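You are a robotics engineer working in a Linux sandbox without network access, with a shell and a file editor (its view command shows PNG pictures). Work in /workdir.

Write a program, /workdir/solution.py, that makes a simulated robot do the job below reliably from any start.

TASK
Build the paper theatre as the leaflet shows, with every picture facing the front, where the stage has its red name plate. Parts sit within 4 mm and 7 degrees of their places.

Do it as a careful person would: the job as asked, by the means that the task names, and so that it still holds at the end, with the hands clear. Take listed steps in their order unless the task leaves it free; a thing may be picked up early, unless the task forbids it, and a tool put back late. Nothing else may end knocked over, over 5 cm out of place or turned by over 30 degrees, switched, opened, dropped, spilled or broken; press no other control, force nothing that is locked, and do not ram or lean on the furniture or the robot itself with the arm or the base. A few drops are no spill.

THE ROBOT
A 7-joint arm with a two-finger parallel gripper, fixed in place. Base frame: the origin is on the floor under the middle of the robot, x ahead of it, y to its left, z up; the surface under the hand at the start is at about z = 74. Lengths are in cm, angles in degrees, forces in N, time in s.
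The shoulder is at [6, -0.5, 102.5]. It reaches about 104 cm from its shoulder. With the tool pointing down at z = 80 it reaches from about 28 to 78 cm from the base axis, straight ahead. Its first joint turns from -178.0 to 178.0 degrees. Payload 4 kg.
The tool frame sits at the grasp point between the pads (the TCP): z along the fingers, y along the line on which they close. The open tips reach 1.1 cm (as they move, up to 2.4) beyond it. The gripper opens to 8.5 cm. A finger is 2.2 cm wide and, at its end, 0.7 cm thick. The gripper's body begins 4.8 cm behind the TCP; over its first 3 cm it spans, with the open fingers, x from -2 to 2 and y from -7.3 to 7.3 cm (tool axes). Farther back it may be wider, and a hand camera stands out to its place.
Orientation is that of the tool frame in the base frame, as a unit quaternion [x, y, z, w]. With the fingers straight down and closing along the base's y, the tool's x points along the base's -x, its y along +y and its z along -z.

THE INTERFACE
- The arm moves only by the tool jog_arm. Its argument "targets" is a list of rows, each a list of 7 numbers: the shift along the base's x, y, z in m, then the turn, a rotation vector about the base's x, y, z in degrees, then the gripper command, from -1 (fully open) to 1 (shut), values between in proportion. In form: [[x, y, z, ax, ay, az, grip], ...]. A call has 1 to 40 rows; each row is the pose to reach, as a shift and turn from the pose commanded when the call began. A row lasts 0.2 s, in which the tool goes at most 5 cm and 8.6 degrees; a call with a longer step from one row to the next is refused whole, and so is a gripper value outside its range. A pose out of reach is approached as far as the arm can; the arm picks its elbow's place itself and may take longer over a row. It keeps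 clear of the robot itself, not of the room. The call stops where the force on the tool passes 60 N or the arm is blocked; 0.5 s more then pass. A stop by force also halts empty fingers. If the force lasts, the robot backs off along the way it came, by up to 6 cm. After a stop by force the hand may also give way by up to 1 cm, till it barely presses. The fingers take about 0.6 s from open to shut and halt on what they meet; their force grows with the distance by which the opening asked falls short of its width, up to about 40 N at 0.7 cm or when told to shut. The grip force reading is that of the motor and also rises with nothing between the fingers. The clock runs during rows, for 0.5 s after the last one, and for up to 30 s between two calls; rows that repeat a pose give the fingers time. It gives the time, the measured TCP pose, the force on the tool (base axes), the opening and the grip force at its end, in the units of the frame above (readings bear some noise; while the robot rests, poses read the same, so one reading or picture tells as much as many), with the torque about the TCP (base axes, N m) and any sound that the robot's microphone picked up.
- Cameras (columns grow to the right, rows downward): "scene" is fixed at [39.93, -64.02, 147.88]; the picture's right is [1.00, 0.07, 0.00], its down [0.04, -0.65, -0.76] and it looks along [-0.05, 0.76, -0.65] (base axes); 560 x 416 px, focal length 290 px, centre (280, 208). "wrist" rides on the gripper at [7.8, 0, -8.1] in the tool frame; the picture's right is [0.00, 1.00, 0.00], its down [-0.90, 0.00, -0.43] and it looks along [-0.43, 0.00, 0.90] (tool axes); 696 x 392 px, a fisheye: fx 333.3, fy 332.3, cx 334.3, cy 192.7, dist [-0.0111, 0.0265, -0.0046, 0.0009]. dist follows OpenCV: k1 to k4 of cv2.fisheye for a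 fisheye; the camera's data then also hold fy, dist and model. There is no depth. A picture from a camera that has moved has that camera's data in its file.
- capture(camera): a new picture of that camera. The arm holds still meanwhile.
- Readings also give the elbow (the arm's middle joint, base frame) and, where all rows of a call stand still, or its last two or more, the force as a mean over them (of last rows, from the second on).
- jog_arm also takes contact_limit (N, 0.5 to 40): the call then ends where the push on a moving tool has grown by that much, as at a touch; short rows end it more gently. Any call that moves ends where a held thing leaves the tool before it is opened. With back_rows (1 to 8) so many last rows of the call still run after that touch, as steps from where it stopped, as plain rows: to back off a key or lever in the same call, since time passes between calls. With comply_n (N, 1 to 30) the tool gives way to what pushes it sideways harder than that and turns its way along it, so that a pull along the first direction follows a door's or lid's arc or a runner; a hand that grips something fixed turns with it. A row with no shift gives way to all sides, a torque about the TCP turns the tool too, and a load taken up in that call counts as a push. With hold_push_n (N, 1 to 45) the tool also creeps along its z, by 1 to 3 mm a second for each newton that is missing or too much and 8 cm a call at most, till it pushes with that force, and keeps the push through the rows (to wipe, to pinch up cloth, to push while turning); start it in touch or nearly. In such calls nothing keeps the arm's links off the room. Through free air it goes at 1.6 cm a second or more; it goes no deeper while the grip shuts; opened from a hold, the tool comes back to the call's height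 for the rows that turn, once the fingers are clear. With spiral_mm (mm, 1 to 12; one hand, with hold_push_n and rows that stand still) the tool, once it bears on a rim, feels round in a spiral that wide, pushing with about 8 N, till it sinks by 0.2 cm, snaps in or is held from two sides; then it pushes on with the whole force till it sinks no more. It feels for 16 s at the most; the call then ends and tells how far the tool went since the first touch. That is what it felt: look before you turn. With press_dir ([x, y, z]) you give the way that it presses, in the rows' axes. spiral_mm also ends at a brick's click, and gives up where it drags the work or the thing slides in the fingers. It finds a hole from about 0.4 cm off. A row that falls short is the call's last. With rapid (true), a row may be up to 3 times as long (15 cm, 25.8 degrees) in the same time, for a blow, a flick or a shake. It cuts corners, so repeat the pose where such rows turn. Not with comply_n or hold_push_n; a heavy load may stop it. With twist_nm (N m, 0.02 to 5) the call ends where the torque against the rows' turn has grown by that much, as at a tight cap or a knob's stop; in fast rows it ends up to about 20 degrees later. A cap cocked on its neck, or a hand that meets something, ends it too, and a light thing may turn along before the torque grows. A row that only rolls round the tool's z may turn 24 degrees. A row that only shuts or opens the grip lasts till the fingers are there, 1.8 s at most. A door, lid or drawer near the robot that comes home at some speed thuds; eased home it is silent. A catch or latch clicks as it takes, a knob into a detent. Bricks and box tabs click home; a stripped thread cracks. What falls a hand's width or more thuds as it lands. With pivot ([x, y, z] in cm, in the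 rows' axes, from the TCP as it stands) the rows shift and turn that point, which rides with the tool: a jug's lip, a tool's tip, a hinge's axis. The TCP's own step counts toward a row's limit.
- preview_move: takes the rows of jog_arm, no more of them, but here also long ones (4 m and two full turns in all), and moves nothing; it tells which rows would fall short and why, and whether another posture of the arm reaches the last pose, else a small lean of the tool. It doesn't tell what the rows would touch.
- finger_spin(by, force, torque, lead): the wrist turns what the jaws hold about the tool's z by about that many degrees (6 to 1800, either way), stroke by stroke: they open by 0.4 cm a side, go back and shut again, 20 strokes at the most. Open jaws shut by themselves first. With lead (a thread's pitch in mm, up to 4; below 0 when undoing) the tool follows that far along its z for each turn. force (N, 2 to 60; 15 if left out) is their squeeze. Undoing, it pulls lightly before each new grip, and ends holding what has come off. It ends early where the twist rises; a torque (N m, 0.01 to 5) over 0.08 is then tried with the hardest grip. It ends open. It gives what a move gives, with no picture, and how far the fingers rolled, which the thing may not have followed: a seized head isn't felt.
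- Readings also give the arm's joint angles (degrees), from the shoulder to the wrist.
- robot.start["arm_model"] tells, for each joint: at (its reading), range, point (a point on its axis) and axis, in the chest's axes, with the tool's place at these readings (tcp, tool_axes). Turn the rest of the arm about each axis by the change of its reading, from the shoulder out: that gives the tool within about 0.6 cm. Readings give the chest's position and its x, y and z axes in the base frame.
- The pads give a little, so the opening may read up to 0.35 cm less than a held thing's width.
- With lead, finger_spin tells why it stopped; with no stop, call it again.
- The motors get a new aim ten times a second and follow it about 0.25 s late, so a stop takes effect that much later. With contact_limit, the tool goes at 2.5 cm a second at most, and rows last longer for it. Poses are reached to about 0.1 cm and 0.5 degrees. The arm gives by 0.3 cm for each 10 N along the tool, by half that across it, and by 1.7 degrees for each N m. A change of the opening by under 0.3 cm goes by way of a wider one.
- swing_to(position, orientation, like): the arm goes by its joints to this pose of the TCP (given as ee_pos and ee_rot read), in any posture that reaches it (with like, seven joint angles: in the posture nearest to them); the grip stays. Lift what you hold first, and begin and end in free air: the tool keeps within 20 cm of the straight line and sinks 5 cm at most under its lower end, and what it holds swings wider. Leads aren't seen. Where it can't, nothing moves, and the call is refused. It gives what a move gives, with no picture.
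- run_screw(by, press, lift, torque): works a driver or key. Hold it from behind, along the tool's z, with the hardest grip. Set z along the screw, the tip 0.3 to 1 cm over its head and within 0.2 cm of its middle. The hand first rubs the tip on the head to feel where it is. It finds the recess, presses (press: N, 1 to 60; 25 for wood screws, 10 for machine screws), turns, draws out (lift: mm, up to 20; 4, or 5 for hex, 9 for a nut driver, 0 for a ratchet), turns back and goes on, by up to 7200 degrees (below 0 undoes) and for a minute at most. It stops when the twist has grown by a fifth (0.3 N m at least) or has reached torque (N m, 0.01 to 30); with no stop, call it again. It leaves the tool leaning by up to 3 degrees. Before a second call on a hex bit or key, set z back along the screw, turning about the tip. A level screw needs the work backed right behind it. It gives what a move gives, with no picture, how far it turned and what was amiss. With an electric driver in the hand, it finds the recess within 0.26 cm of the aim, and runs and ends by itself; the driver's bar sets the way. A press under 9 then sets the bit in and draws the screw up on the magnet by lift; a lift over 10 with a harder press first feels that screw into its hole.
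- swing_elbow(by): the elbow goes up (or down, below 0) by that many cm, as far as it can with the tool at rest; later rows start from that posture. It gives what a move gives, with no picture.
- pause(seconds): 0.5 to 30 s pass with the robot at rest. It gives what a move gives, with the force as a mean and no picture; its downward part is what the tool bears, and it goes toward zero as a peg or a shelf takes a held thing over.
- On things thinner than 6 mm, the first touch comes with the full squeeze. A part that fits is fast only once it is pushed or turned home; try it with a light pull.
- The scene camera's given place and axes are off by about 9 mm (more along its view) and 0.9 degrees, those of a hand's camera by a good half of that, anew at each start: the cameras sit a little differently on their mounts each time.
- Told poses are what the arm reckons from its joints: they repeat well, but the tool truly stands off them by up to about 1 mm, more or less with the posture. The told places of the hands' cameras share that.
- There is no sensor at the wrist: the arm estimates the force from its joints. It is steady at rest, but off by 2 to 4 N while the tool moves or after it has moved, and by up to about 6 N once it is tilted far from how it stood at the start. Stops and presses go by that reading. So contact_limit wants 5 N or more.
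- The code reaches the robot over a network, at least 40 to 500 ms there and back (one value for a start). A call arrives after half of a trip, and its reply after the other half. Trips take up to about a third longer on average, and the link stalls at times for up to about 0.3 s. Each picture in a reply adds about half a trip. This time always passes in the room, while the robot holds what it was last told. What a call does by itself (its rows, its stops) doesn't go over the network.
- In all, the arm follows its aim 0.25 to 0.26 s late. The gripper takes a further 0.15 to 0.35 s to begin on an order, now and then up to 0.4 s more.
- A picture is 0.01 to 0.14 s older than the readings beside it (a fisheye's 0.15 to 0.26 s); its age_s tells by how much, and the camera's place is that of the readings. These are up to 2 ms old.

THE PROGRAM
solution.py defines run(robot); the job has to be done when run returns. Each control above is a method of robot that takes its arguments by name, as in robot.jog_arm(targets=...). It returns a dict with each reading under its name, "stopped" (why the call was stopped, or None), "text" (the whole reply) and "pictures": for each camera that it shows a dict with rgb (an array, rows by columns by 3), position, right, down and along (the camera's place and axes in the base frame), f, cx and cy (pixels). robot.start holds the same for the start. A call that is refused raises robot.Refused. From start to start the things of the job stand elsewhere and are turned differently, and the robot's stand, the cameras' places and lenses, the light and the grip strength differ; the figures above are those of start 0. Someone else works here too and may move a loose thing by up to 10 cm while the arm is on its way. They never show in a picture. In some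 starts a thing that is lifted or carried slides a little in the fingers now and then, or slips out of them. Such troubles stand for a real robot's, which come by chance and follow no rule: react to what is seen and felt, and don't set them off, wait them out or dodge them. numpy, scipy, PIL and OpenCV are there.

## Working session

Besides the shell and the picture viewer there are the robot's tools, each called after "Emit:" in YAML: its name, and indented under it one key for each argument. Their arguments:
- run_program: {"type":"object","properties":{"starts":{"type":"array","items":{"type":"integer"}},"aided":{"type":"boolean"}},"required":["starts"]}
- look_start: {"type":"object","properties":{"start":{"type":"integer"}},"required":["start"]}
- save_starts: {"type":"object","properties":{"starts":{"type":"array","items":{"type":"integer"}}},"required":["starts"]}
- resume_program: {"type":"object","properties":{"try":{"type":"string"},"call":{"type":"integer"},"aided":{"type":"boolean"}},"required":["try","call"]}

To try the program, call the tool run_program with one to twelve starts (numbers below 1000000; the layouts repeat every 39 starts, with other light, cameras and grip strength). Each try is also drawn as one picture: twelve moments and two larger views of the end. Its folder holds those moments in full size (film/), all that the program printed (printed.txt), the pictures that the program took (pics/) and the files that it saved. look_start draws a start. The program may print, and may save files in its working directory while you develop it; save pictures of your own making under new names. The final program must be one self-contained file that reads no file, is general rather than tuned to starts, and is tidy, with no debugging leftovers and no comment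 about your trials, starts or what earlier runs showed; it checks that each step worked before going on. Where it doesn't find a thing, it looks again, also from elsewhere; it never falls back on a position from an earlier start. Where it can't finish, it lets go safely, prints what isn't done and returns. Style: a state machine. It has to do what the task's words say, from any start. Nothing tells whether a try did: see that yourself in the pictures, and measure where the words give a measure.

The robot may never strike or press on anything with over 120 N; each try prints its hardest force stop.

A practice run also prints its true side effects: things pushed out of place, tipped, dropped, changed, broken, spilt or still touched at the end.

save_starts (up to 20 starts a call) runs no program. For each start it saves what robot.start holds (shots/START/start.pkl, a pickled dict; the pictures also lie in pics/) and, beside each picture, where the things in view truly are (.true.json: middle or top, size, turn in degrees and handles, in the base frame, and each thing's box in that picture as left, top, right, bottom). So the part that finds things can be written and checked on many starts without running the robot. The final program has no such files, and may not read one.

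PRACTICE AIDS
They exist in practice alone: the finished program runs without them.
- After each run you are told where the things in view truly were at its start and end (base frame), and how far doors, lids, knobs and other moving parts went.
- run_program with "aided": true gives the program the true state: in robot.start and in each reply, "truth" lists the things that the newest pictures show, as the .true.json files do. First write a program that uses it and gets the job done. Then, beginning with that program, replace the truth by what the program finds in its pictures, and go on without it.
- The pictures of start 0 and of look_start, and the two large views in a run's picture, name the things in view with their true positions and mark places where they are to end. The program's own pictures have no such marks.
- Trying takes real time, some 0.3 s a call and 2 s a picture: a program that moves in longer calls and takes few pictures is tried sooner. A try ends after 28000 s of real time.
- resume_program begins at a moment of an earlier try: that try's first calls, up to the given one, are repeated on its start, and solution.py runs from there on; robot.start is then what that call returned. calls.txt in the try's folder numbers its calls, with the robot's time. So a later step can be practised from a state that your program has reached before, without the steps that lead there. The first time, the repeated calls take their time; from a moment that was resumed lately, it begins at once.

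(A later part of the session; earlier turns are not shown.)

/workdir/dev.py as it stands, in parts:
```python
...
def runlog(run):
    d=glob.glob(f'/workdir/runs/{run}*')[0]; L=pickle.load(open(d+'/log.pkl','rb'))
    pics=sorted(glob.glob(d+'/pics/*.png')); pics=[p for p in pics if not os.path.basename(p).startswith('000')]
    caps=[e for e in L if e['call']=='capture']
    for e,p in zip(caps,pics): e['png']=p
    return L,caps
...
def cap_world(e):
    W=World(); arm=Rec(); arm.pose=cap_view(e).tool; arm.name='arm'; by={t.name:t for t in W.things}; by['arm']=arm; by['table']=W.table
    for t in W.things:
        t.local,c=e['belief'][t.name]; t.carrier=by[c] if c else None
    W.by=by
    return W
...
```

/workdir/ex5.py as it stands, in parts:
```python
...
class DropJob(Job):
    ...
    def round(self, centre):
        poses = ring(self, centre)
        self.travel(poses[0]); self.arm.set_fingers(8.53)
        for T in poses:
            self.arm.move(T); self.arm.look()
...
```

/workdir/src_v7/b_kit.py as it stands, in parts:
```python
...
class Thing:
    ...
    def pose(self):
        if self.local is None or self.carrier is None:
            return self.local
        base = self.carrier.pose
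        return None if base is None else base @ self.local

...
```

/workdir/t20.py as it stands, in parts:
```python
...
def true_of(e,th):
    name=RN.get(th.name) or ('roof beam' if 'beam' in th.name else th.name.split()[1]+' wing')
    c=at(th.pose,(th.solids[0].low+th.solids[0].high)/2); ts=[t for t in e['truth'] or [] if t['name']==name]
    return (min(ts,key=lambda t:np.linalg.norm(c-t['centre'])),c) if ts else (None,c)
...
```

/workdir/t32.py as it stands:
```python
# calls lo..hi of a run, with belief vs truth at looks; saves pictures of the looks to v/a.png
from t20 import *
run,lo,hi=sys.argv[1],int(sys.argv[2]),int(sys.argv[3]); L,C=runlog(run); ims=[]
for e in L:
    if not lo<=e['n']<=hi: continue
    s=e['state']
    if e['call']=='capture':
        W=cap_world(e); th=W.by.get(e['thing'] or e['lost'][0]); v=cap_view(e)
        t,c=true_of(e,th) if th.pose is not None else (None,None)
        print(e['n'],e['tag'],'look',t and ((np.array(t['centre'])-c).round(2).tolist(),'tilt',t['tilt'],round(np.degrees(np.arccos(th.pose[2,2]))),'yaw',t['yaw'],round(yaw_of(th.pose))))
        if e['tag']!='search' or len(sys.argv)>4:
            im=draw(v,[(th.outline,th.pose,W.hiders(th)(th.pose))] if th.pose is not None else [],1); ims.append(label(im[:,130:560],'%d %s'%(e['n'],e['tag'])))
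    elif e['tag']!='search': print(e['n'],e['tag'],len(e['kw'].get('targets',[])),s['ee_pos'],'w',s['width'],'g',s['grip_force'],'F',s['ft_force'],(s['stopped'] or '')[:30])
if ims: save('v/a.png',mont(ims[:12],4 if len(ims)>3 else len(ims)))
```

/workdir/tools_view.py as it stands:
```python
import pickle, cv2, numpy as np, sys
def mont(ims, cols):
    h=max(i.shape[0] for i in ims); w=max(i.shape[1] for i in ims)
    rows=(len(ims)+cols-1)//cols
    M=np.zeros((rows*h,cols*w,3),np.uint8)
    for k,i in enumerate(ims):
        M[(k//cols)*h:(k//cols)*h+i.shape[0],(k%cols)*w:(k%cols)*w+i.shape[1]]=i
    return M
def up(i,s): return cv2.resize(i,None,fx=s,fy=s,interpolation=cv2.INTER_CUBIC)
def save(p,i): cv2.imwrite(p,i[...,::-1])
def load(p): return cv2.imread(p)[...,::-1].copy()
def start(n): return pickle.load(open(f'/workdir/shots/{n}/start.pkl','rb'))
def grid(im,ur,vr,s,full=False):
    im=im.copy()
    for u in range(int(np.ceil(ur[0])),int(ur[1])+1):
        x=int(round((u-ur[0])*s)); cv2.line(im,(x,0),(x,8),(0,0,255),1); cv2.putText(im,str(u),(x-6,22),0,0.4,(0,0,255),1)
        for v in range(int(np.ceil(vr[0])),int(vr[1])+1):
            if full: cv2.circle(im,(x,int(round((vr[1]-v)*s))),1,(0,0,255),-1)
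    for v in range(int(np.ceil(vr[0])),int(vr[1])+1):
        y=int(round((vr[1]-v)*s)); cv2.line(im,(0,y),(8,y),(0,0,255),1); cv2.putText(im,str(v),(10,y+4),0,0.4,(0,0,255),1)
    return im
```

View /workdir/v/a.png

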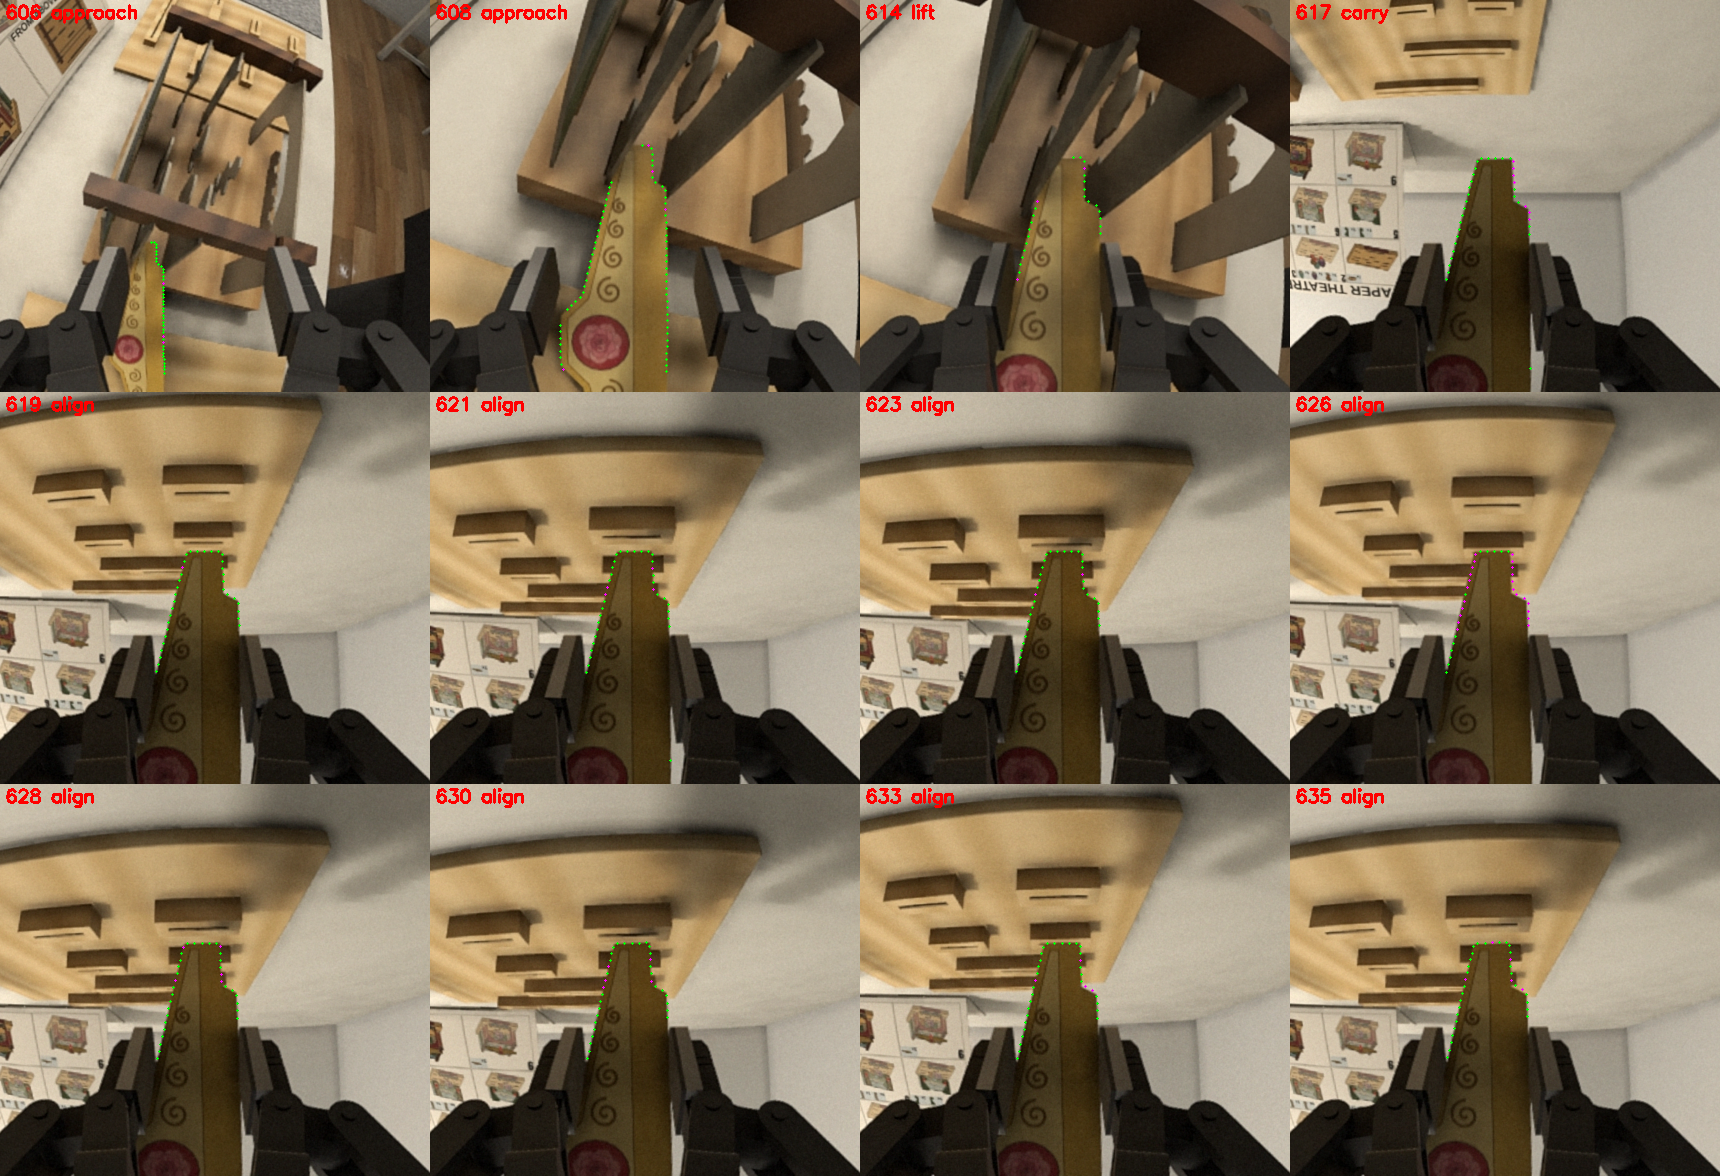

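```bash
cd /workdir; export OMP_NUM_THREADS=1 OPENBLAS_NUM_THREADS=1; cat > t60.py <<'EOF'
# when did the truth of things change, other than for the thing at work
from t20 import *
run=sys.argv[1]; L,C=runlog(run); last={}; lo=int(sys.argv[2]) if len(sys.argv)>2 else 0
for e in C:
    W=cap_world(e)
    for th in W.things:
        if th.pose is None or th is W.leaflet or getattr(th.carrier,'name','')=='arm' or th.name in e['lost']: continue
        if th in W.slabs:
            ts=[t for t in e['truth'] if t['name'].endswith(th.name)]; 
            if not ts: continue
            t=ts[0]; c=np.array([*th.pose[:2,3],t['centre'][2]])
        else: t,c=true_of(e,th)
        if t is None: continue
        d=np.array(t['centre'])-c; bad=np.linalg.norm(d)>0.55
        if ('wing' in t['name'] or 'beam' in t['name']) and np.linalg.norm(d)>4: continue
        if bad and np.linalg.norm(d-last.get(th.name,0))>0.5 and e['n']>lo: print(e['n'],e['tag'],e['thing'],'|',th.name,d.round(1),'tilt',t['tilt']); last[th.name]=d
        elif not bad: last[th.name]=0
EOF
timeout 250 python3 t60.py 035_start181 40; echo; timeout 250 python3 t60.py 035_start182 40
```

```text
617 carry crest | arch [1.7 0.5 1.3] tilt 10
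617 carry crest | first beam [1.1 0.2 1.2] tilt 1
617 carry crest | second beam [0.3 0.3 0.6] tilt 6

237 search armchair | figure board [0.6 0.  0. ] tilt 0
237 search armchair | flower urn [0.7 0.1 0. ] tilt 2
237 search armchair | footlights [0.6 0.  0. ] tilt 0
237 search armchair | dancer [ 0.7 -0.   0. ] tilt 2
237 search armchair | crest [0.6 0.  0. ] tilt 0
237 search armchair | first beam [0.8 0.1 0. ] tilt 0
237 search armchair | second beam [0.8 0.1 0. ] tilt 0
643 carry right column | arch [-13.2  -4.1   5.4] tilt 1
645 align right column | arch [-13.4  -4.1  -0.4] tilt 3
675 search right column | arch [-10.4  -0.1  -5.2] tilt 88
691 approach right column | right column [0.6 1.2 0. ] tilt 90
699 lift right column | arch [-10.4   0.   -4.3] tilt 72
702 carry right column | arch [-2.9 38.7 -4.3] tilt 88
```

```bash
cd /workdir; export OMP_NUM_THREADS=1 OPENBLAS_NUM_THREADS=1; timeout 200 python3 t32.py 035_start182 628 702 | cut -c1-130 | grep -v 'search look' | grep -v align
```

```text
630 approach 7 [55.13, -10.64, 93.06] w 8.53 g 0.1 F [0.3, 0.9, 0.3] 
631 approach 0 [55.13, -10.62, 93.03] w 8.53 g 0.0 F [1.9, 0.8, 0.3] 
632 approach 1 [55.14, -10.62, 93.04] w 5.04 g 0.0 F [1.9, 0.6, 0.1] 
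633 approach look ([-0.0, -0.05, -0.08], 'tilt', 83, 83, 'yaw', -86.0, -86)
634 approach 7 [55.03, -10.57, 78.48] w 5.04 g 0.0 F [0.8, 0.2, 0.0] 
635 approach look ([-0.09, 0.01, -0.01], 'tilt', 83, 84, 'yaw', -86.0, -86)
636 grip 12 [55.2, -10.59, 76.99] w 5.04 g 0.1 F [0.1, 1.1, 1.5] stopped in row 11: the force o
637 grip 3 [55.2, -10.59, 77.1] w 5.04 g 0.0 F [1.0, 1.1, -0.4] 
638 grip 2 [55.24, -10.61, 77.12] w 4.24 g 0.0 F [0.7, 1.0, 0.1] 
639 grip 3 [55.25, -10.58, 77.17] w 3.8 g 11.1 F [-0.1, 1.2, 2.4] 
640 lift 6 [55.22, -10.6, 79.09] w 3.8 g 11.0 F [-0.2, 1.5, -1.1] 
641 lift look ([-0.05, -0.03, -0.05], 'tilt', 83, 84, 'yaw', -87.0, -86)
642 carry 38 [56.66, -7.78, 92.94] w 3.8 g 10.0 F [-0.2, 1.6, 0.7] 
643 carry look ([0.01, 0.01, -0.02], 'tilt', 90, 90, 'yaw', 150.0, 150)
644 carry 6 [56.62, -7.78, 81.11] w 3.8 g 10.1 F [1.6, 0.5, 0.2] 
648 set_down 6 [56.7, -7.76, 78.16] w 3.8 g 10.7 F [0.2, 1.7, 2.0] stopped in row 6: the force on
649 release 4 [56.7, -7.76, 78.16] w 4.99 g 0.1 F [0.4, 1.8, 1.3] 
650 release 4 [56.69, -7.77, 79.39] w 4.99 g 0.1 F [0.1, 1.4, -1.2] 
651 release 3 [56.74, -7.77, 80.58] w 4.99 g 0.0 F [0.5, 0.9, -0.9] 
667 approach 39 [53.99, -11.81, 92.94] w 8.48 g 0.1 F [-0.5, 0.5, 0.5] 
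668 approach 1 [53.99, -11.81, 92.93] w 5.2 g 0.0 F [-0.6, 0.4, 0.4] 
669 approach look ([-0.07, -0.0, -0.0], 'tilt', 90, 90, 'yaw', 150.0, 150)
670 approach 6 [53.58, -13.11, 86.95] w 5.2 g 0.8 F [-1.7, 2.0, 6.1] stopped in row 5: the force on
671 retreat 4 [53.61, -13.07, 88.86] w 5.2 g 0.1 F [-0.3, 1.9, -0.1] 
686 approach 39 [52.65, -14.32, 92.94] w 8.48 g 0.1 F [0.9, 1.4, 1.8] 
687 approach 1 [52.65, -14.32, 92.94] w 5.2 g 0.0 F [1.1, 1.6, 1.7] 
688 approach look ([-0.07, 0.01, -0.0], 'tilt', 90, 90, 'yaw', 150.0, 150)
689 approach 5 [52.75, -14.11, 92.91] w 5.2 g 0.1 F [0.8, 1.1, 0.3] 
690 approach 1 [52.75, -14.11, 92.91] w 5.2 g 0.0 F [0.7, 1.3, 0.2] 
691 approach look ([0.63, 1.2, 0.0], 'tilt', 90, 90, 'yaw', 150.0, 150)
692 approach 6 [51.7, -15.91, 79.49] w 5.2 g 0.0 F [0.2, 1.5, 1.5] 
693 approach look ([0.65, 1.21, 0.0], 'tilt', 90, 90, 'yaw', 150.0, 150)
694 grip 17 [52.78, -14.09, 76.95] w 5.2 g 0.0 F [-0.4, 2.5, 1.1] 
695 grip 3 [52.78, -14.11, 77.41] w 5.2 g 0.0 F [-0.7, 2.6, 0.2] 
696 grip 2 [52.78, -14.11, 77.41] w 3.59 g 0.0 F [-0.9, 2.7, 0.4] 
697 grip 3 [52.78, -14.12, 77.41] w 3.2 g 12.5 F [-0.8, 2.7, 0.4] 
698 lift 6 [52.72, -14.1, 79.42] w 3.2 g 12.0 F [0.5, 2.2, 1.5] 
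699 lift look ([0.67, 1.19, -0.01], 'tilt', 90, 90, 'yaw', 151.0, 150)
700 carry 26 [64.99, 43.53, 98.01] w 3.2 g 11.9 F [-1.3, -0.8, -0.7] 
701 carry 0 [64.98, 43.52, 98.0] w 3.2 g 12.3 F [-1.5, -0.9, -0.7] 
702 carry look ([-0.05, -0.06, -1.26], 'tilt', 1, 0, 'yaw', -91.0, -93)
```

View /workdir/v/a.png

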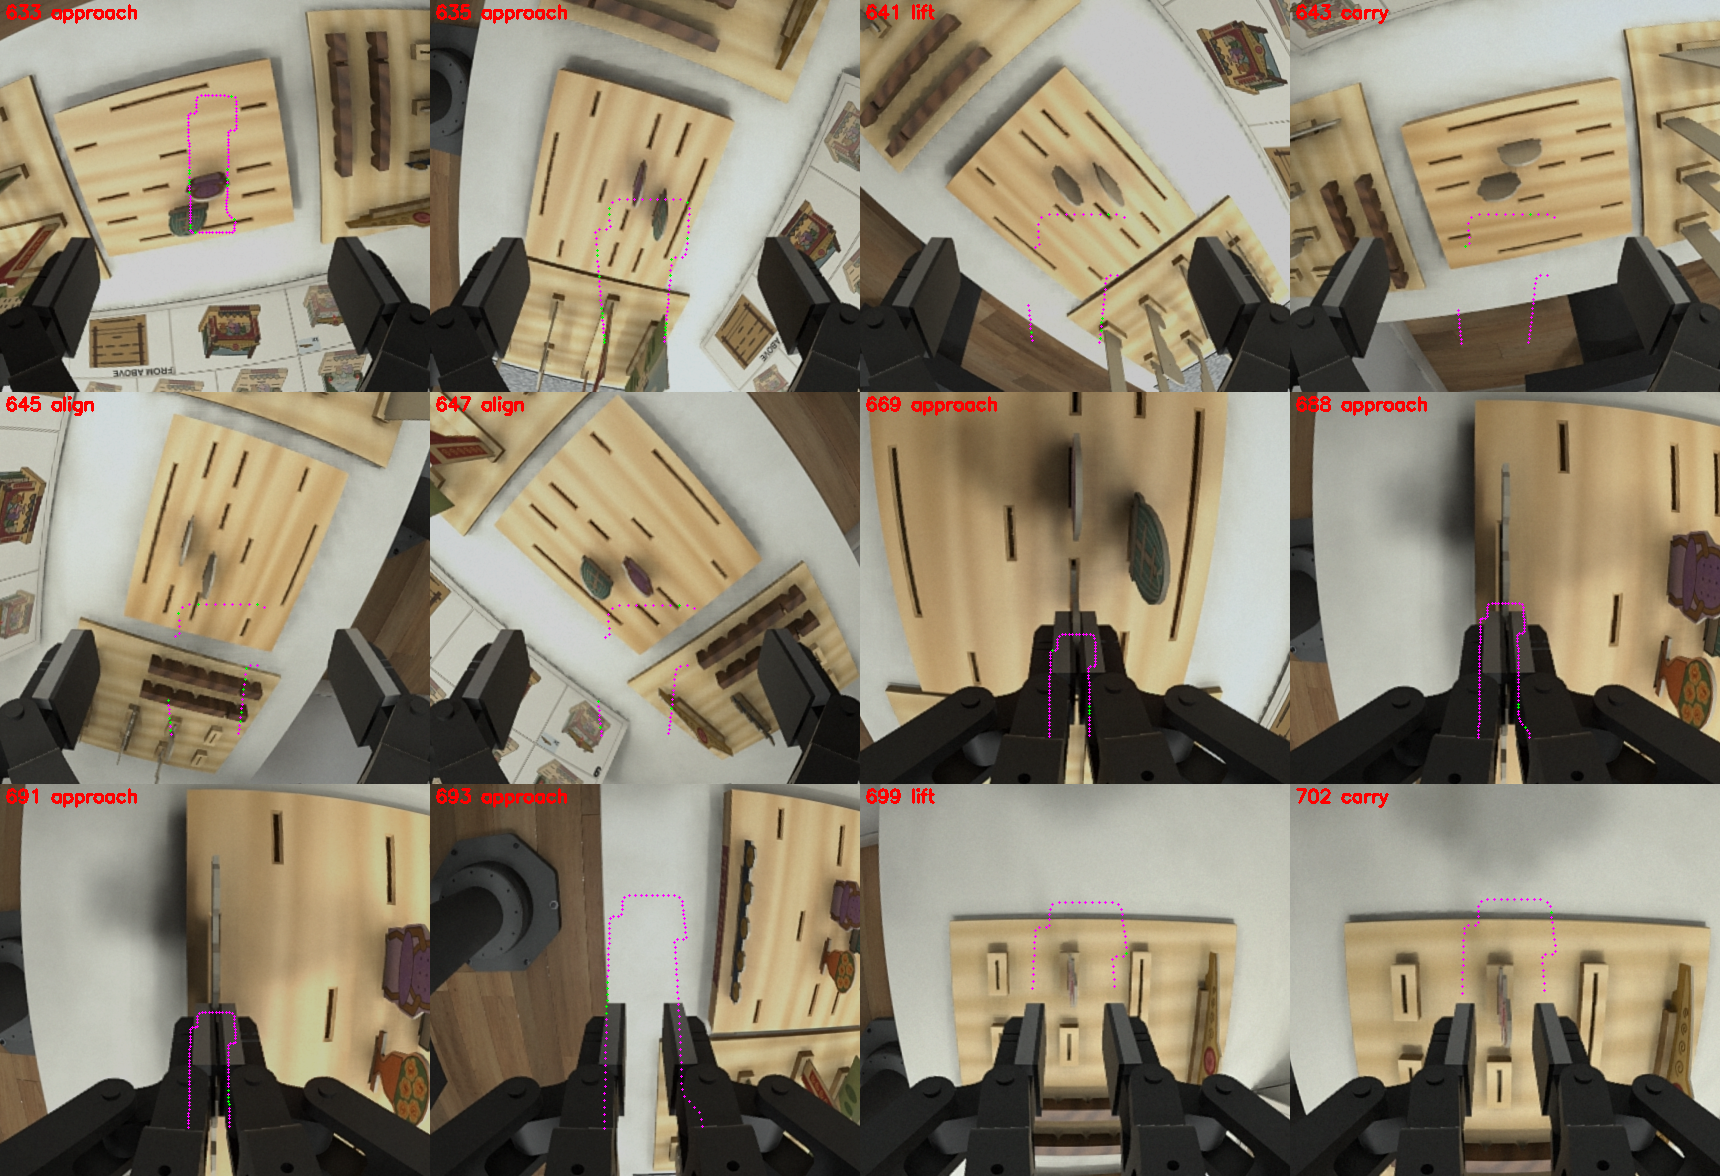

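```bash
cd /workdir; export OMP_NUM_THREADS=1 OPENBLAS_NUM_THREADS=1; sed -i "s|pics=sorted(glob.glob(d+'/pics/\*.png'));|pics=sorted(glob.glob(d+'/pics/*.png'),key=lambda p:int(os.path.basename(p).split('_')[0]));|" dev.py; timeout 200 python3 t32.py 035_start182 628 702 >/dev/null; python3 -c "
from PIL import Image
im=Image.open('v/a.png'); im.resize((im.width*3//4,im.height*3//4)).save('v/a.png')"
```

```text
(no output)
```

View /workdir/v/a.png

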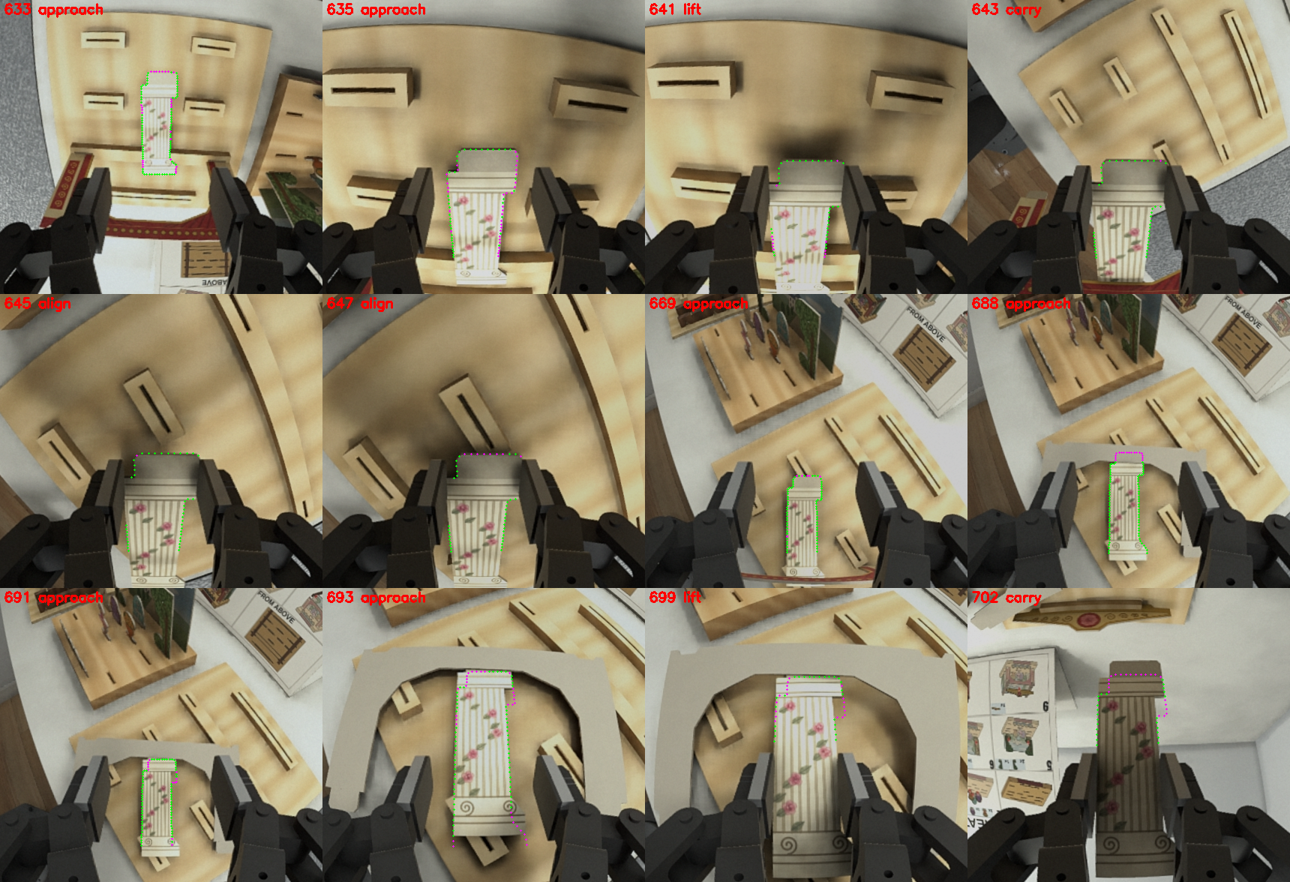

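```bash
cd /workdir; export OMP_NUM_THREADS=1 OPENBLAS_NUM_THREADS=1; timeout 200 python3 t32.py 035_start179 246 300 | cut -c1-130 | grep -v 'search look'; python3 -c "
from PIL import Image
im=Image.open('v/a.png'); im.crop((0,0,im.width,784)).save('v/a.png')"
```

```text
246 lift 6 [60.46, 5.15, 82.63] w 3.23 g 11.6 F [-0.3, 0.3, -3.2] 
247 lift look ([-0.03, 0.12, -0.17], 'tilt', 60, 60, 'yaw', -53.0, -56)
248 carry 40 [63.2, 30.93, 95.23] w 3.23 g 12.0 F [1.1, -0.9, -0.2] 
249 carry 15 [64.19, 40.21, 95.48] w 3.23 g 11.4 F [1.0, 0.0, -0.7] 
250 carry look ([0.05, -0.08, 0.0], 'tilt', 0, 0, 'yaw', -93.0, -94)
251 carry 6 [64.06, 40.31, 83.86] w 3.23 g 11.8 F [1.1, 0.4, -0.1] 
252 align look ([-0.08, 0.0, -0.08], 'tilt', 0, 0, 'yaw', -92.0, -94)
253 align 6 [64.07, 40.22, 81.71] w 3.23 g 11.2 F [0.5, 0.7, 0.6] 
254 align look ([-0.02, 0.02, 0.03], 'tilt', 0, 0, 'yaw', -92.0, -94)
255 align 2 [64.1, 40.14, 81.19] w 3.23 g 11.8 F [1.2, 0.6, -0.4] 
256 align look ([0.03, -0.04, -0.02], 'tilt', 0, 0, 'yaw', -92.0, -94)
257 insert 11 [64.11, 40.2, 80.85] w 3.23 g 11.4 F [0.6, 0.8, 0.7] stopped in row 8: the force on
258 note_miss 6 [64.16, 40.19, 83.11] w 3.23 g 11.9 F [0.8, 1.0, -2.5] 
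259 align look ([0.04, -0.06, -0.11], 'tilt', 1, 0, 'yaw', -93.0, -94)
260 align 4 [64.13, 40.21, 81.77] w 3.23 g 11.5 F [-0.2, -0.8, 1.8] 
261 align look ([0.06, -0.06, -0.03], 'tilt', 1, 0, 'yaw', -94.0, -94)
262 align 3 [64.15, 40.17, 81.18] w 3.23 g 11.6 F [1.6, 0.2, 0.0] 
263 align look ([-0.02, -0.07, 0.0], 'tilt', 0, 0, 'yaw', -92.0, -94)
264 insert 11 [64.18, 40.14, 80.9] w 3.23 g 11.5 F [0.3, -0.2, 0.9] stopped in row 8: the force on
265 note_miss 6 [64.16, 40.09, 83.09] w 3.23 g 12.2 F [1.8, -0.6, -0.8] 
266 align look ([-0.01, -0.09, -0.02], 'tilt', 0, 0, 'yaw', -92.0, -94)
267 align 4 [64.24, 40.17, 81.72] w 3.23 g 12.0 F [1.3, 0.2, 0.2] 
268 align look ([-0.11, -0.04, -0.01], 'tilt', 1, 1, 'yaw', -91.0, -94)
269 align 3 [64.26, 40.15, 81.19] w 3.23 g 11.4 F [1.4, -0.9, -1.4] 
270 align look ([-0.04, -0.06, -0.02], 'tilt', 0, 0, 'yaw', -91.0, -94)
271 insert 11 [64.29, 40.16, 80.9] w 3.23 g 12.0 F [0.1, -0.8, 0.4] stopped in row 8: the force on
272 note_miss 6 [64.17, 40.14, 83.07] w 3.23 g 11.6 F [1.1, -0.3, -1.6] 
273 align look ([0.08, -0.01, -0.09], 'tilt', 1, 0, 'yaw', -93.0, -94)
274 align 4 [63.95, 40.18, 81.74] w 3.23 g 11.7 F [1.2, -1.7, 0.0] 
275 align look ([-0.07, -0.07, -0.04], 'tilt', 1, 0, 'yaw', -92.0, -94)
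276 align 2 [64.04, 40.19, 81.26] w 3.23 g 11.4 F [-0.5, 0.7, 0.8] 
277 align look ([0.2, -0.09, -0.06], 'tilt', 1, 0, 'yaw', -93.0, -94)
278 insert 12 [64.07, 40.14, 80.92] w 3.23 g 11.9 F [0.6, 0.0, 1.5] stopped in row 9: the force on
279 note_miss 6 [64.02, 40.13, 83.09] w 3.23 g 11.5 F [0.5, 0.1, -2.5] 
280 align look ([0.03, -0.05, -0.09], 'tilt', 2, 0, 'yaw', -91.0, -94)
281 align 4 [64.06, 39.77, 81.69] w 3.2 g 11.6 F [0.5, 1.3, -0.1] 
282 align look ([0.08, -0.05, 0.01], 'tilt', 2, 0, 'yaw', -92.0, -94)
283 align 2 [64.11, 39.71, 81.21] w 3.2 g 11.5 F [0.4, 0.9, -0.7] 
284 align look ([0.08, -0.03, -0.01], 'tilt', 2, 0, 'yaw', -91.0, -94)
285 insert 11 [64.17, 39.66, 80.89] w 3.23 g 11.2 F [1.4, 0.3, 0.6] stopped in row 8: the force on
286 note_miss 6 [64.15, 39.61, 83.1] w 3.2 g 11.5 F [-0.6, -0.3, -1.0] 
287 align look ([0.13, -0.04, -0.09], 'tilt', 2, 0, 'yaw', -91.0, -94)
288 align 5 [64.24, 40.67, 81.66] w 3.2 g 11.7 F [2.7, -0.1, 1.9] 
289 align look ([0.15, -0.06, 0.06], 'tilt', 2, 0, 'yaw', -92.0, -94)
290 align 2 [64.27, 40.58, 81.3] w 3.2 g 11.6 F [0.8, 0.5, 0.4] 
291 align look ([0.15, -0.07, 0.02], 'tilt', 3, 0, 'yaw', -92.0, -94)
292 insert 12 [64.3, 40.58, 80.84] w 3.2 g 11.3 F [2.4, -0.2, 0.2] stopped in row 10: the force o
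293 note_miss 6 [64.18, 40.6, 83.05] w 3.2 g 11.1 F [0.8, -0.3, -1.7] 
294 align look ([0.25, -0.09, -0.02], 'tilt', 3, 0, 'yaw', -92.0, -94)
295 align 5 [64.03, 39.23, 81.65] w 3.2 g 12.0 F [1.3, 1.3, 0.6] 
296 align look ([0.14, -0.04, 0.04], 'tilt', 2, 0, 'yaw', -91.0, -94)
297 align 2 [64.21, 39.3, 81.35] w 3.2 g 11.9 F [0.4, -0.5, -1.6] 
298 align look ([0.26, -0.14, -0.01], 'tilt', 4, 0, 'yaw', -91.0, -94)
299 insert 12 [64.18, 39.18, 80.86] w 3.2 g 11.4 F [1.7, 0.0, 0.7] stopped in row 10: the force o
300 note_miss 6 [64.08, 39.17, 83.08] w 3.2 g 11.3 F [1.2, 0.5, -1.7] 
```

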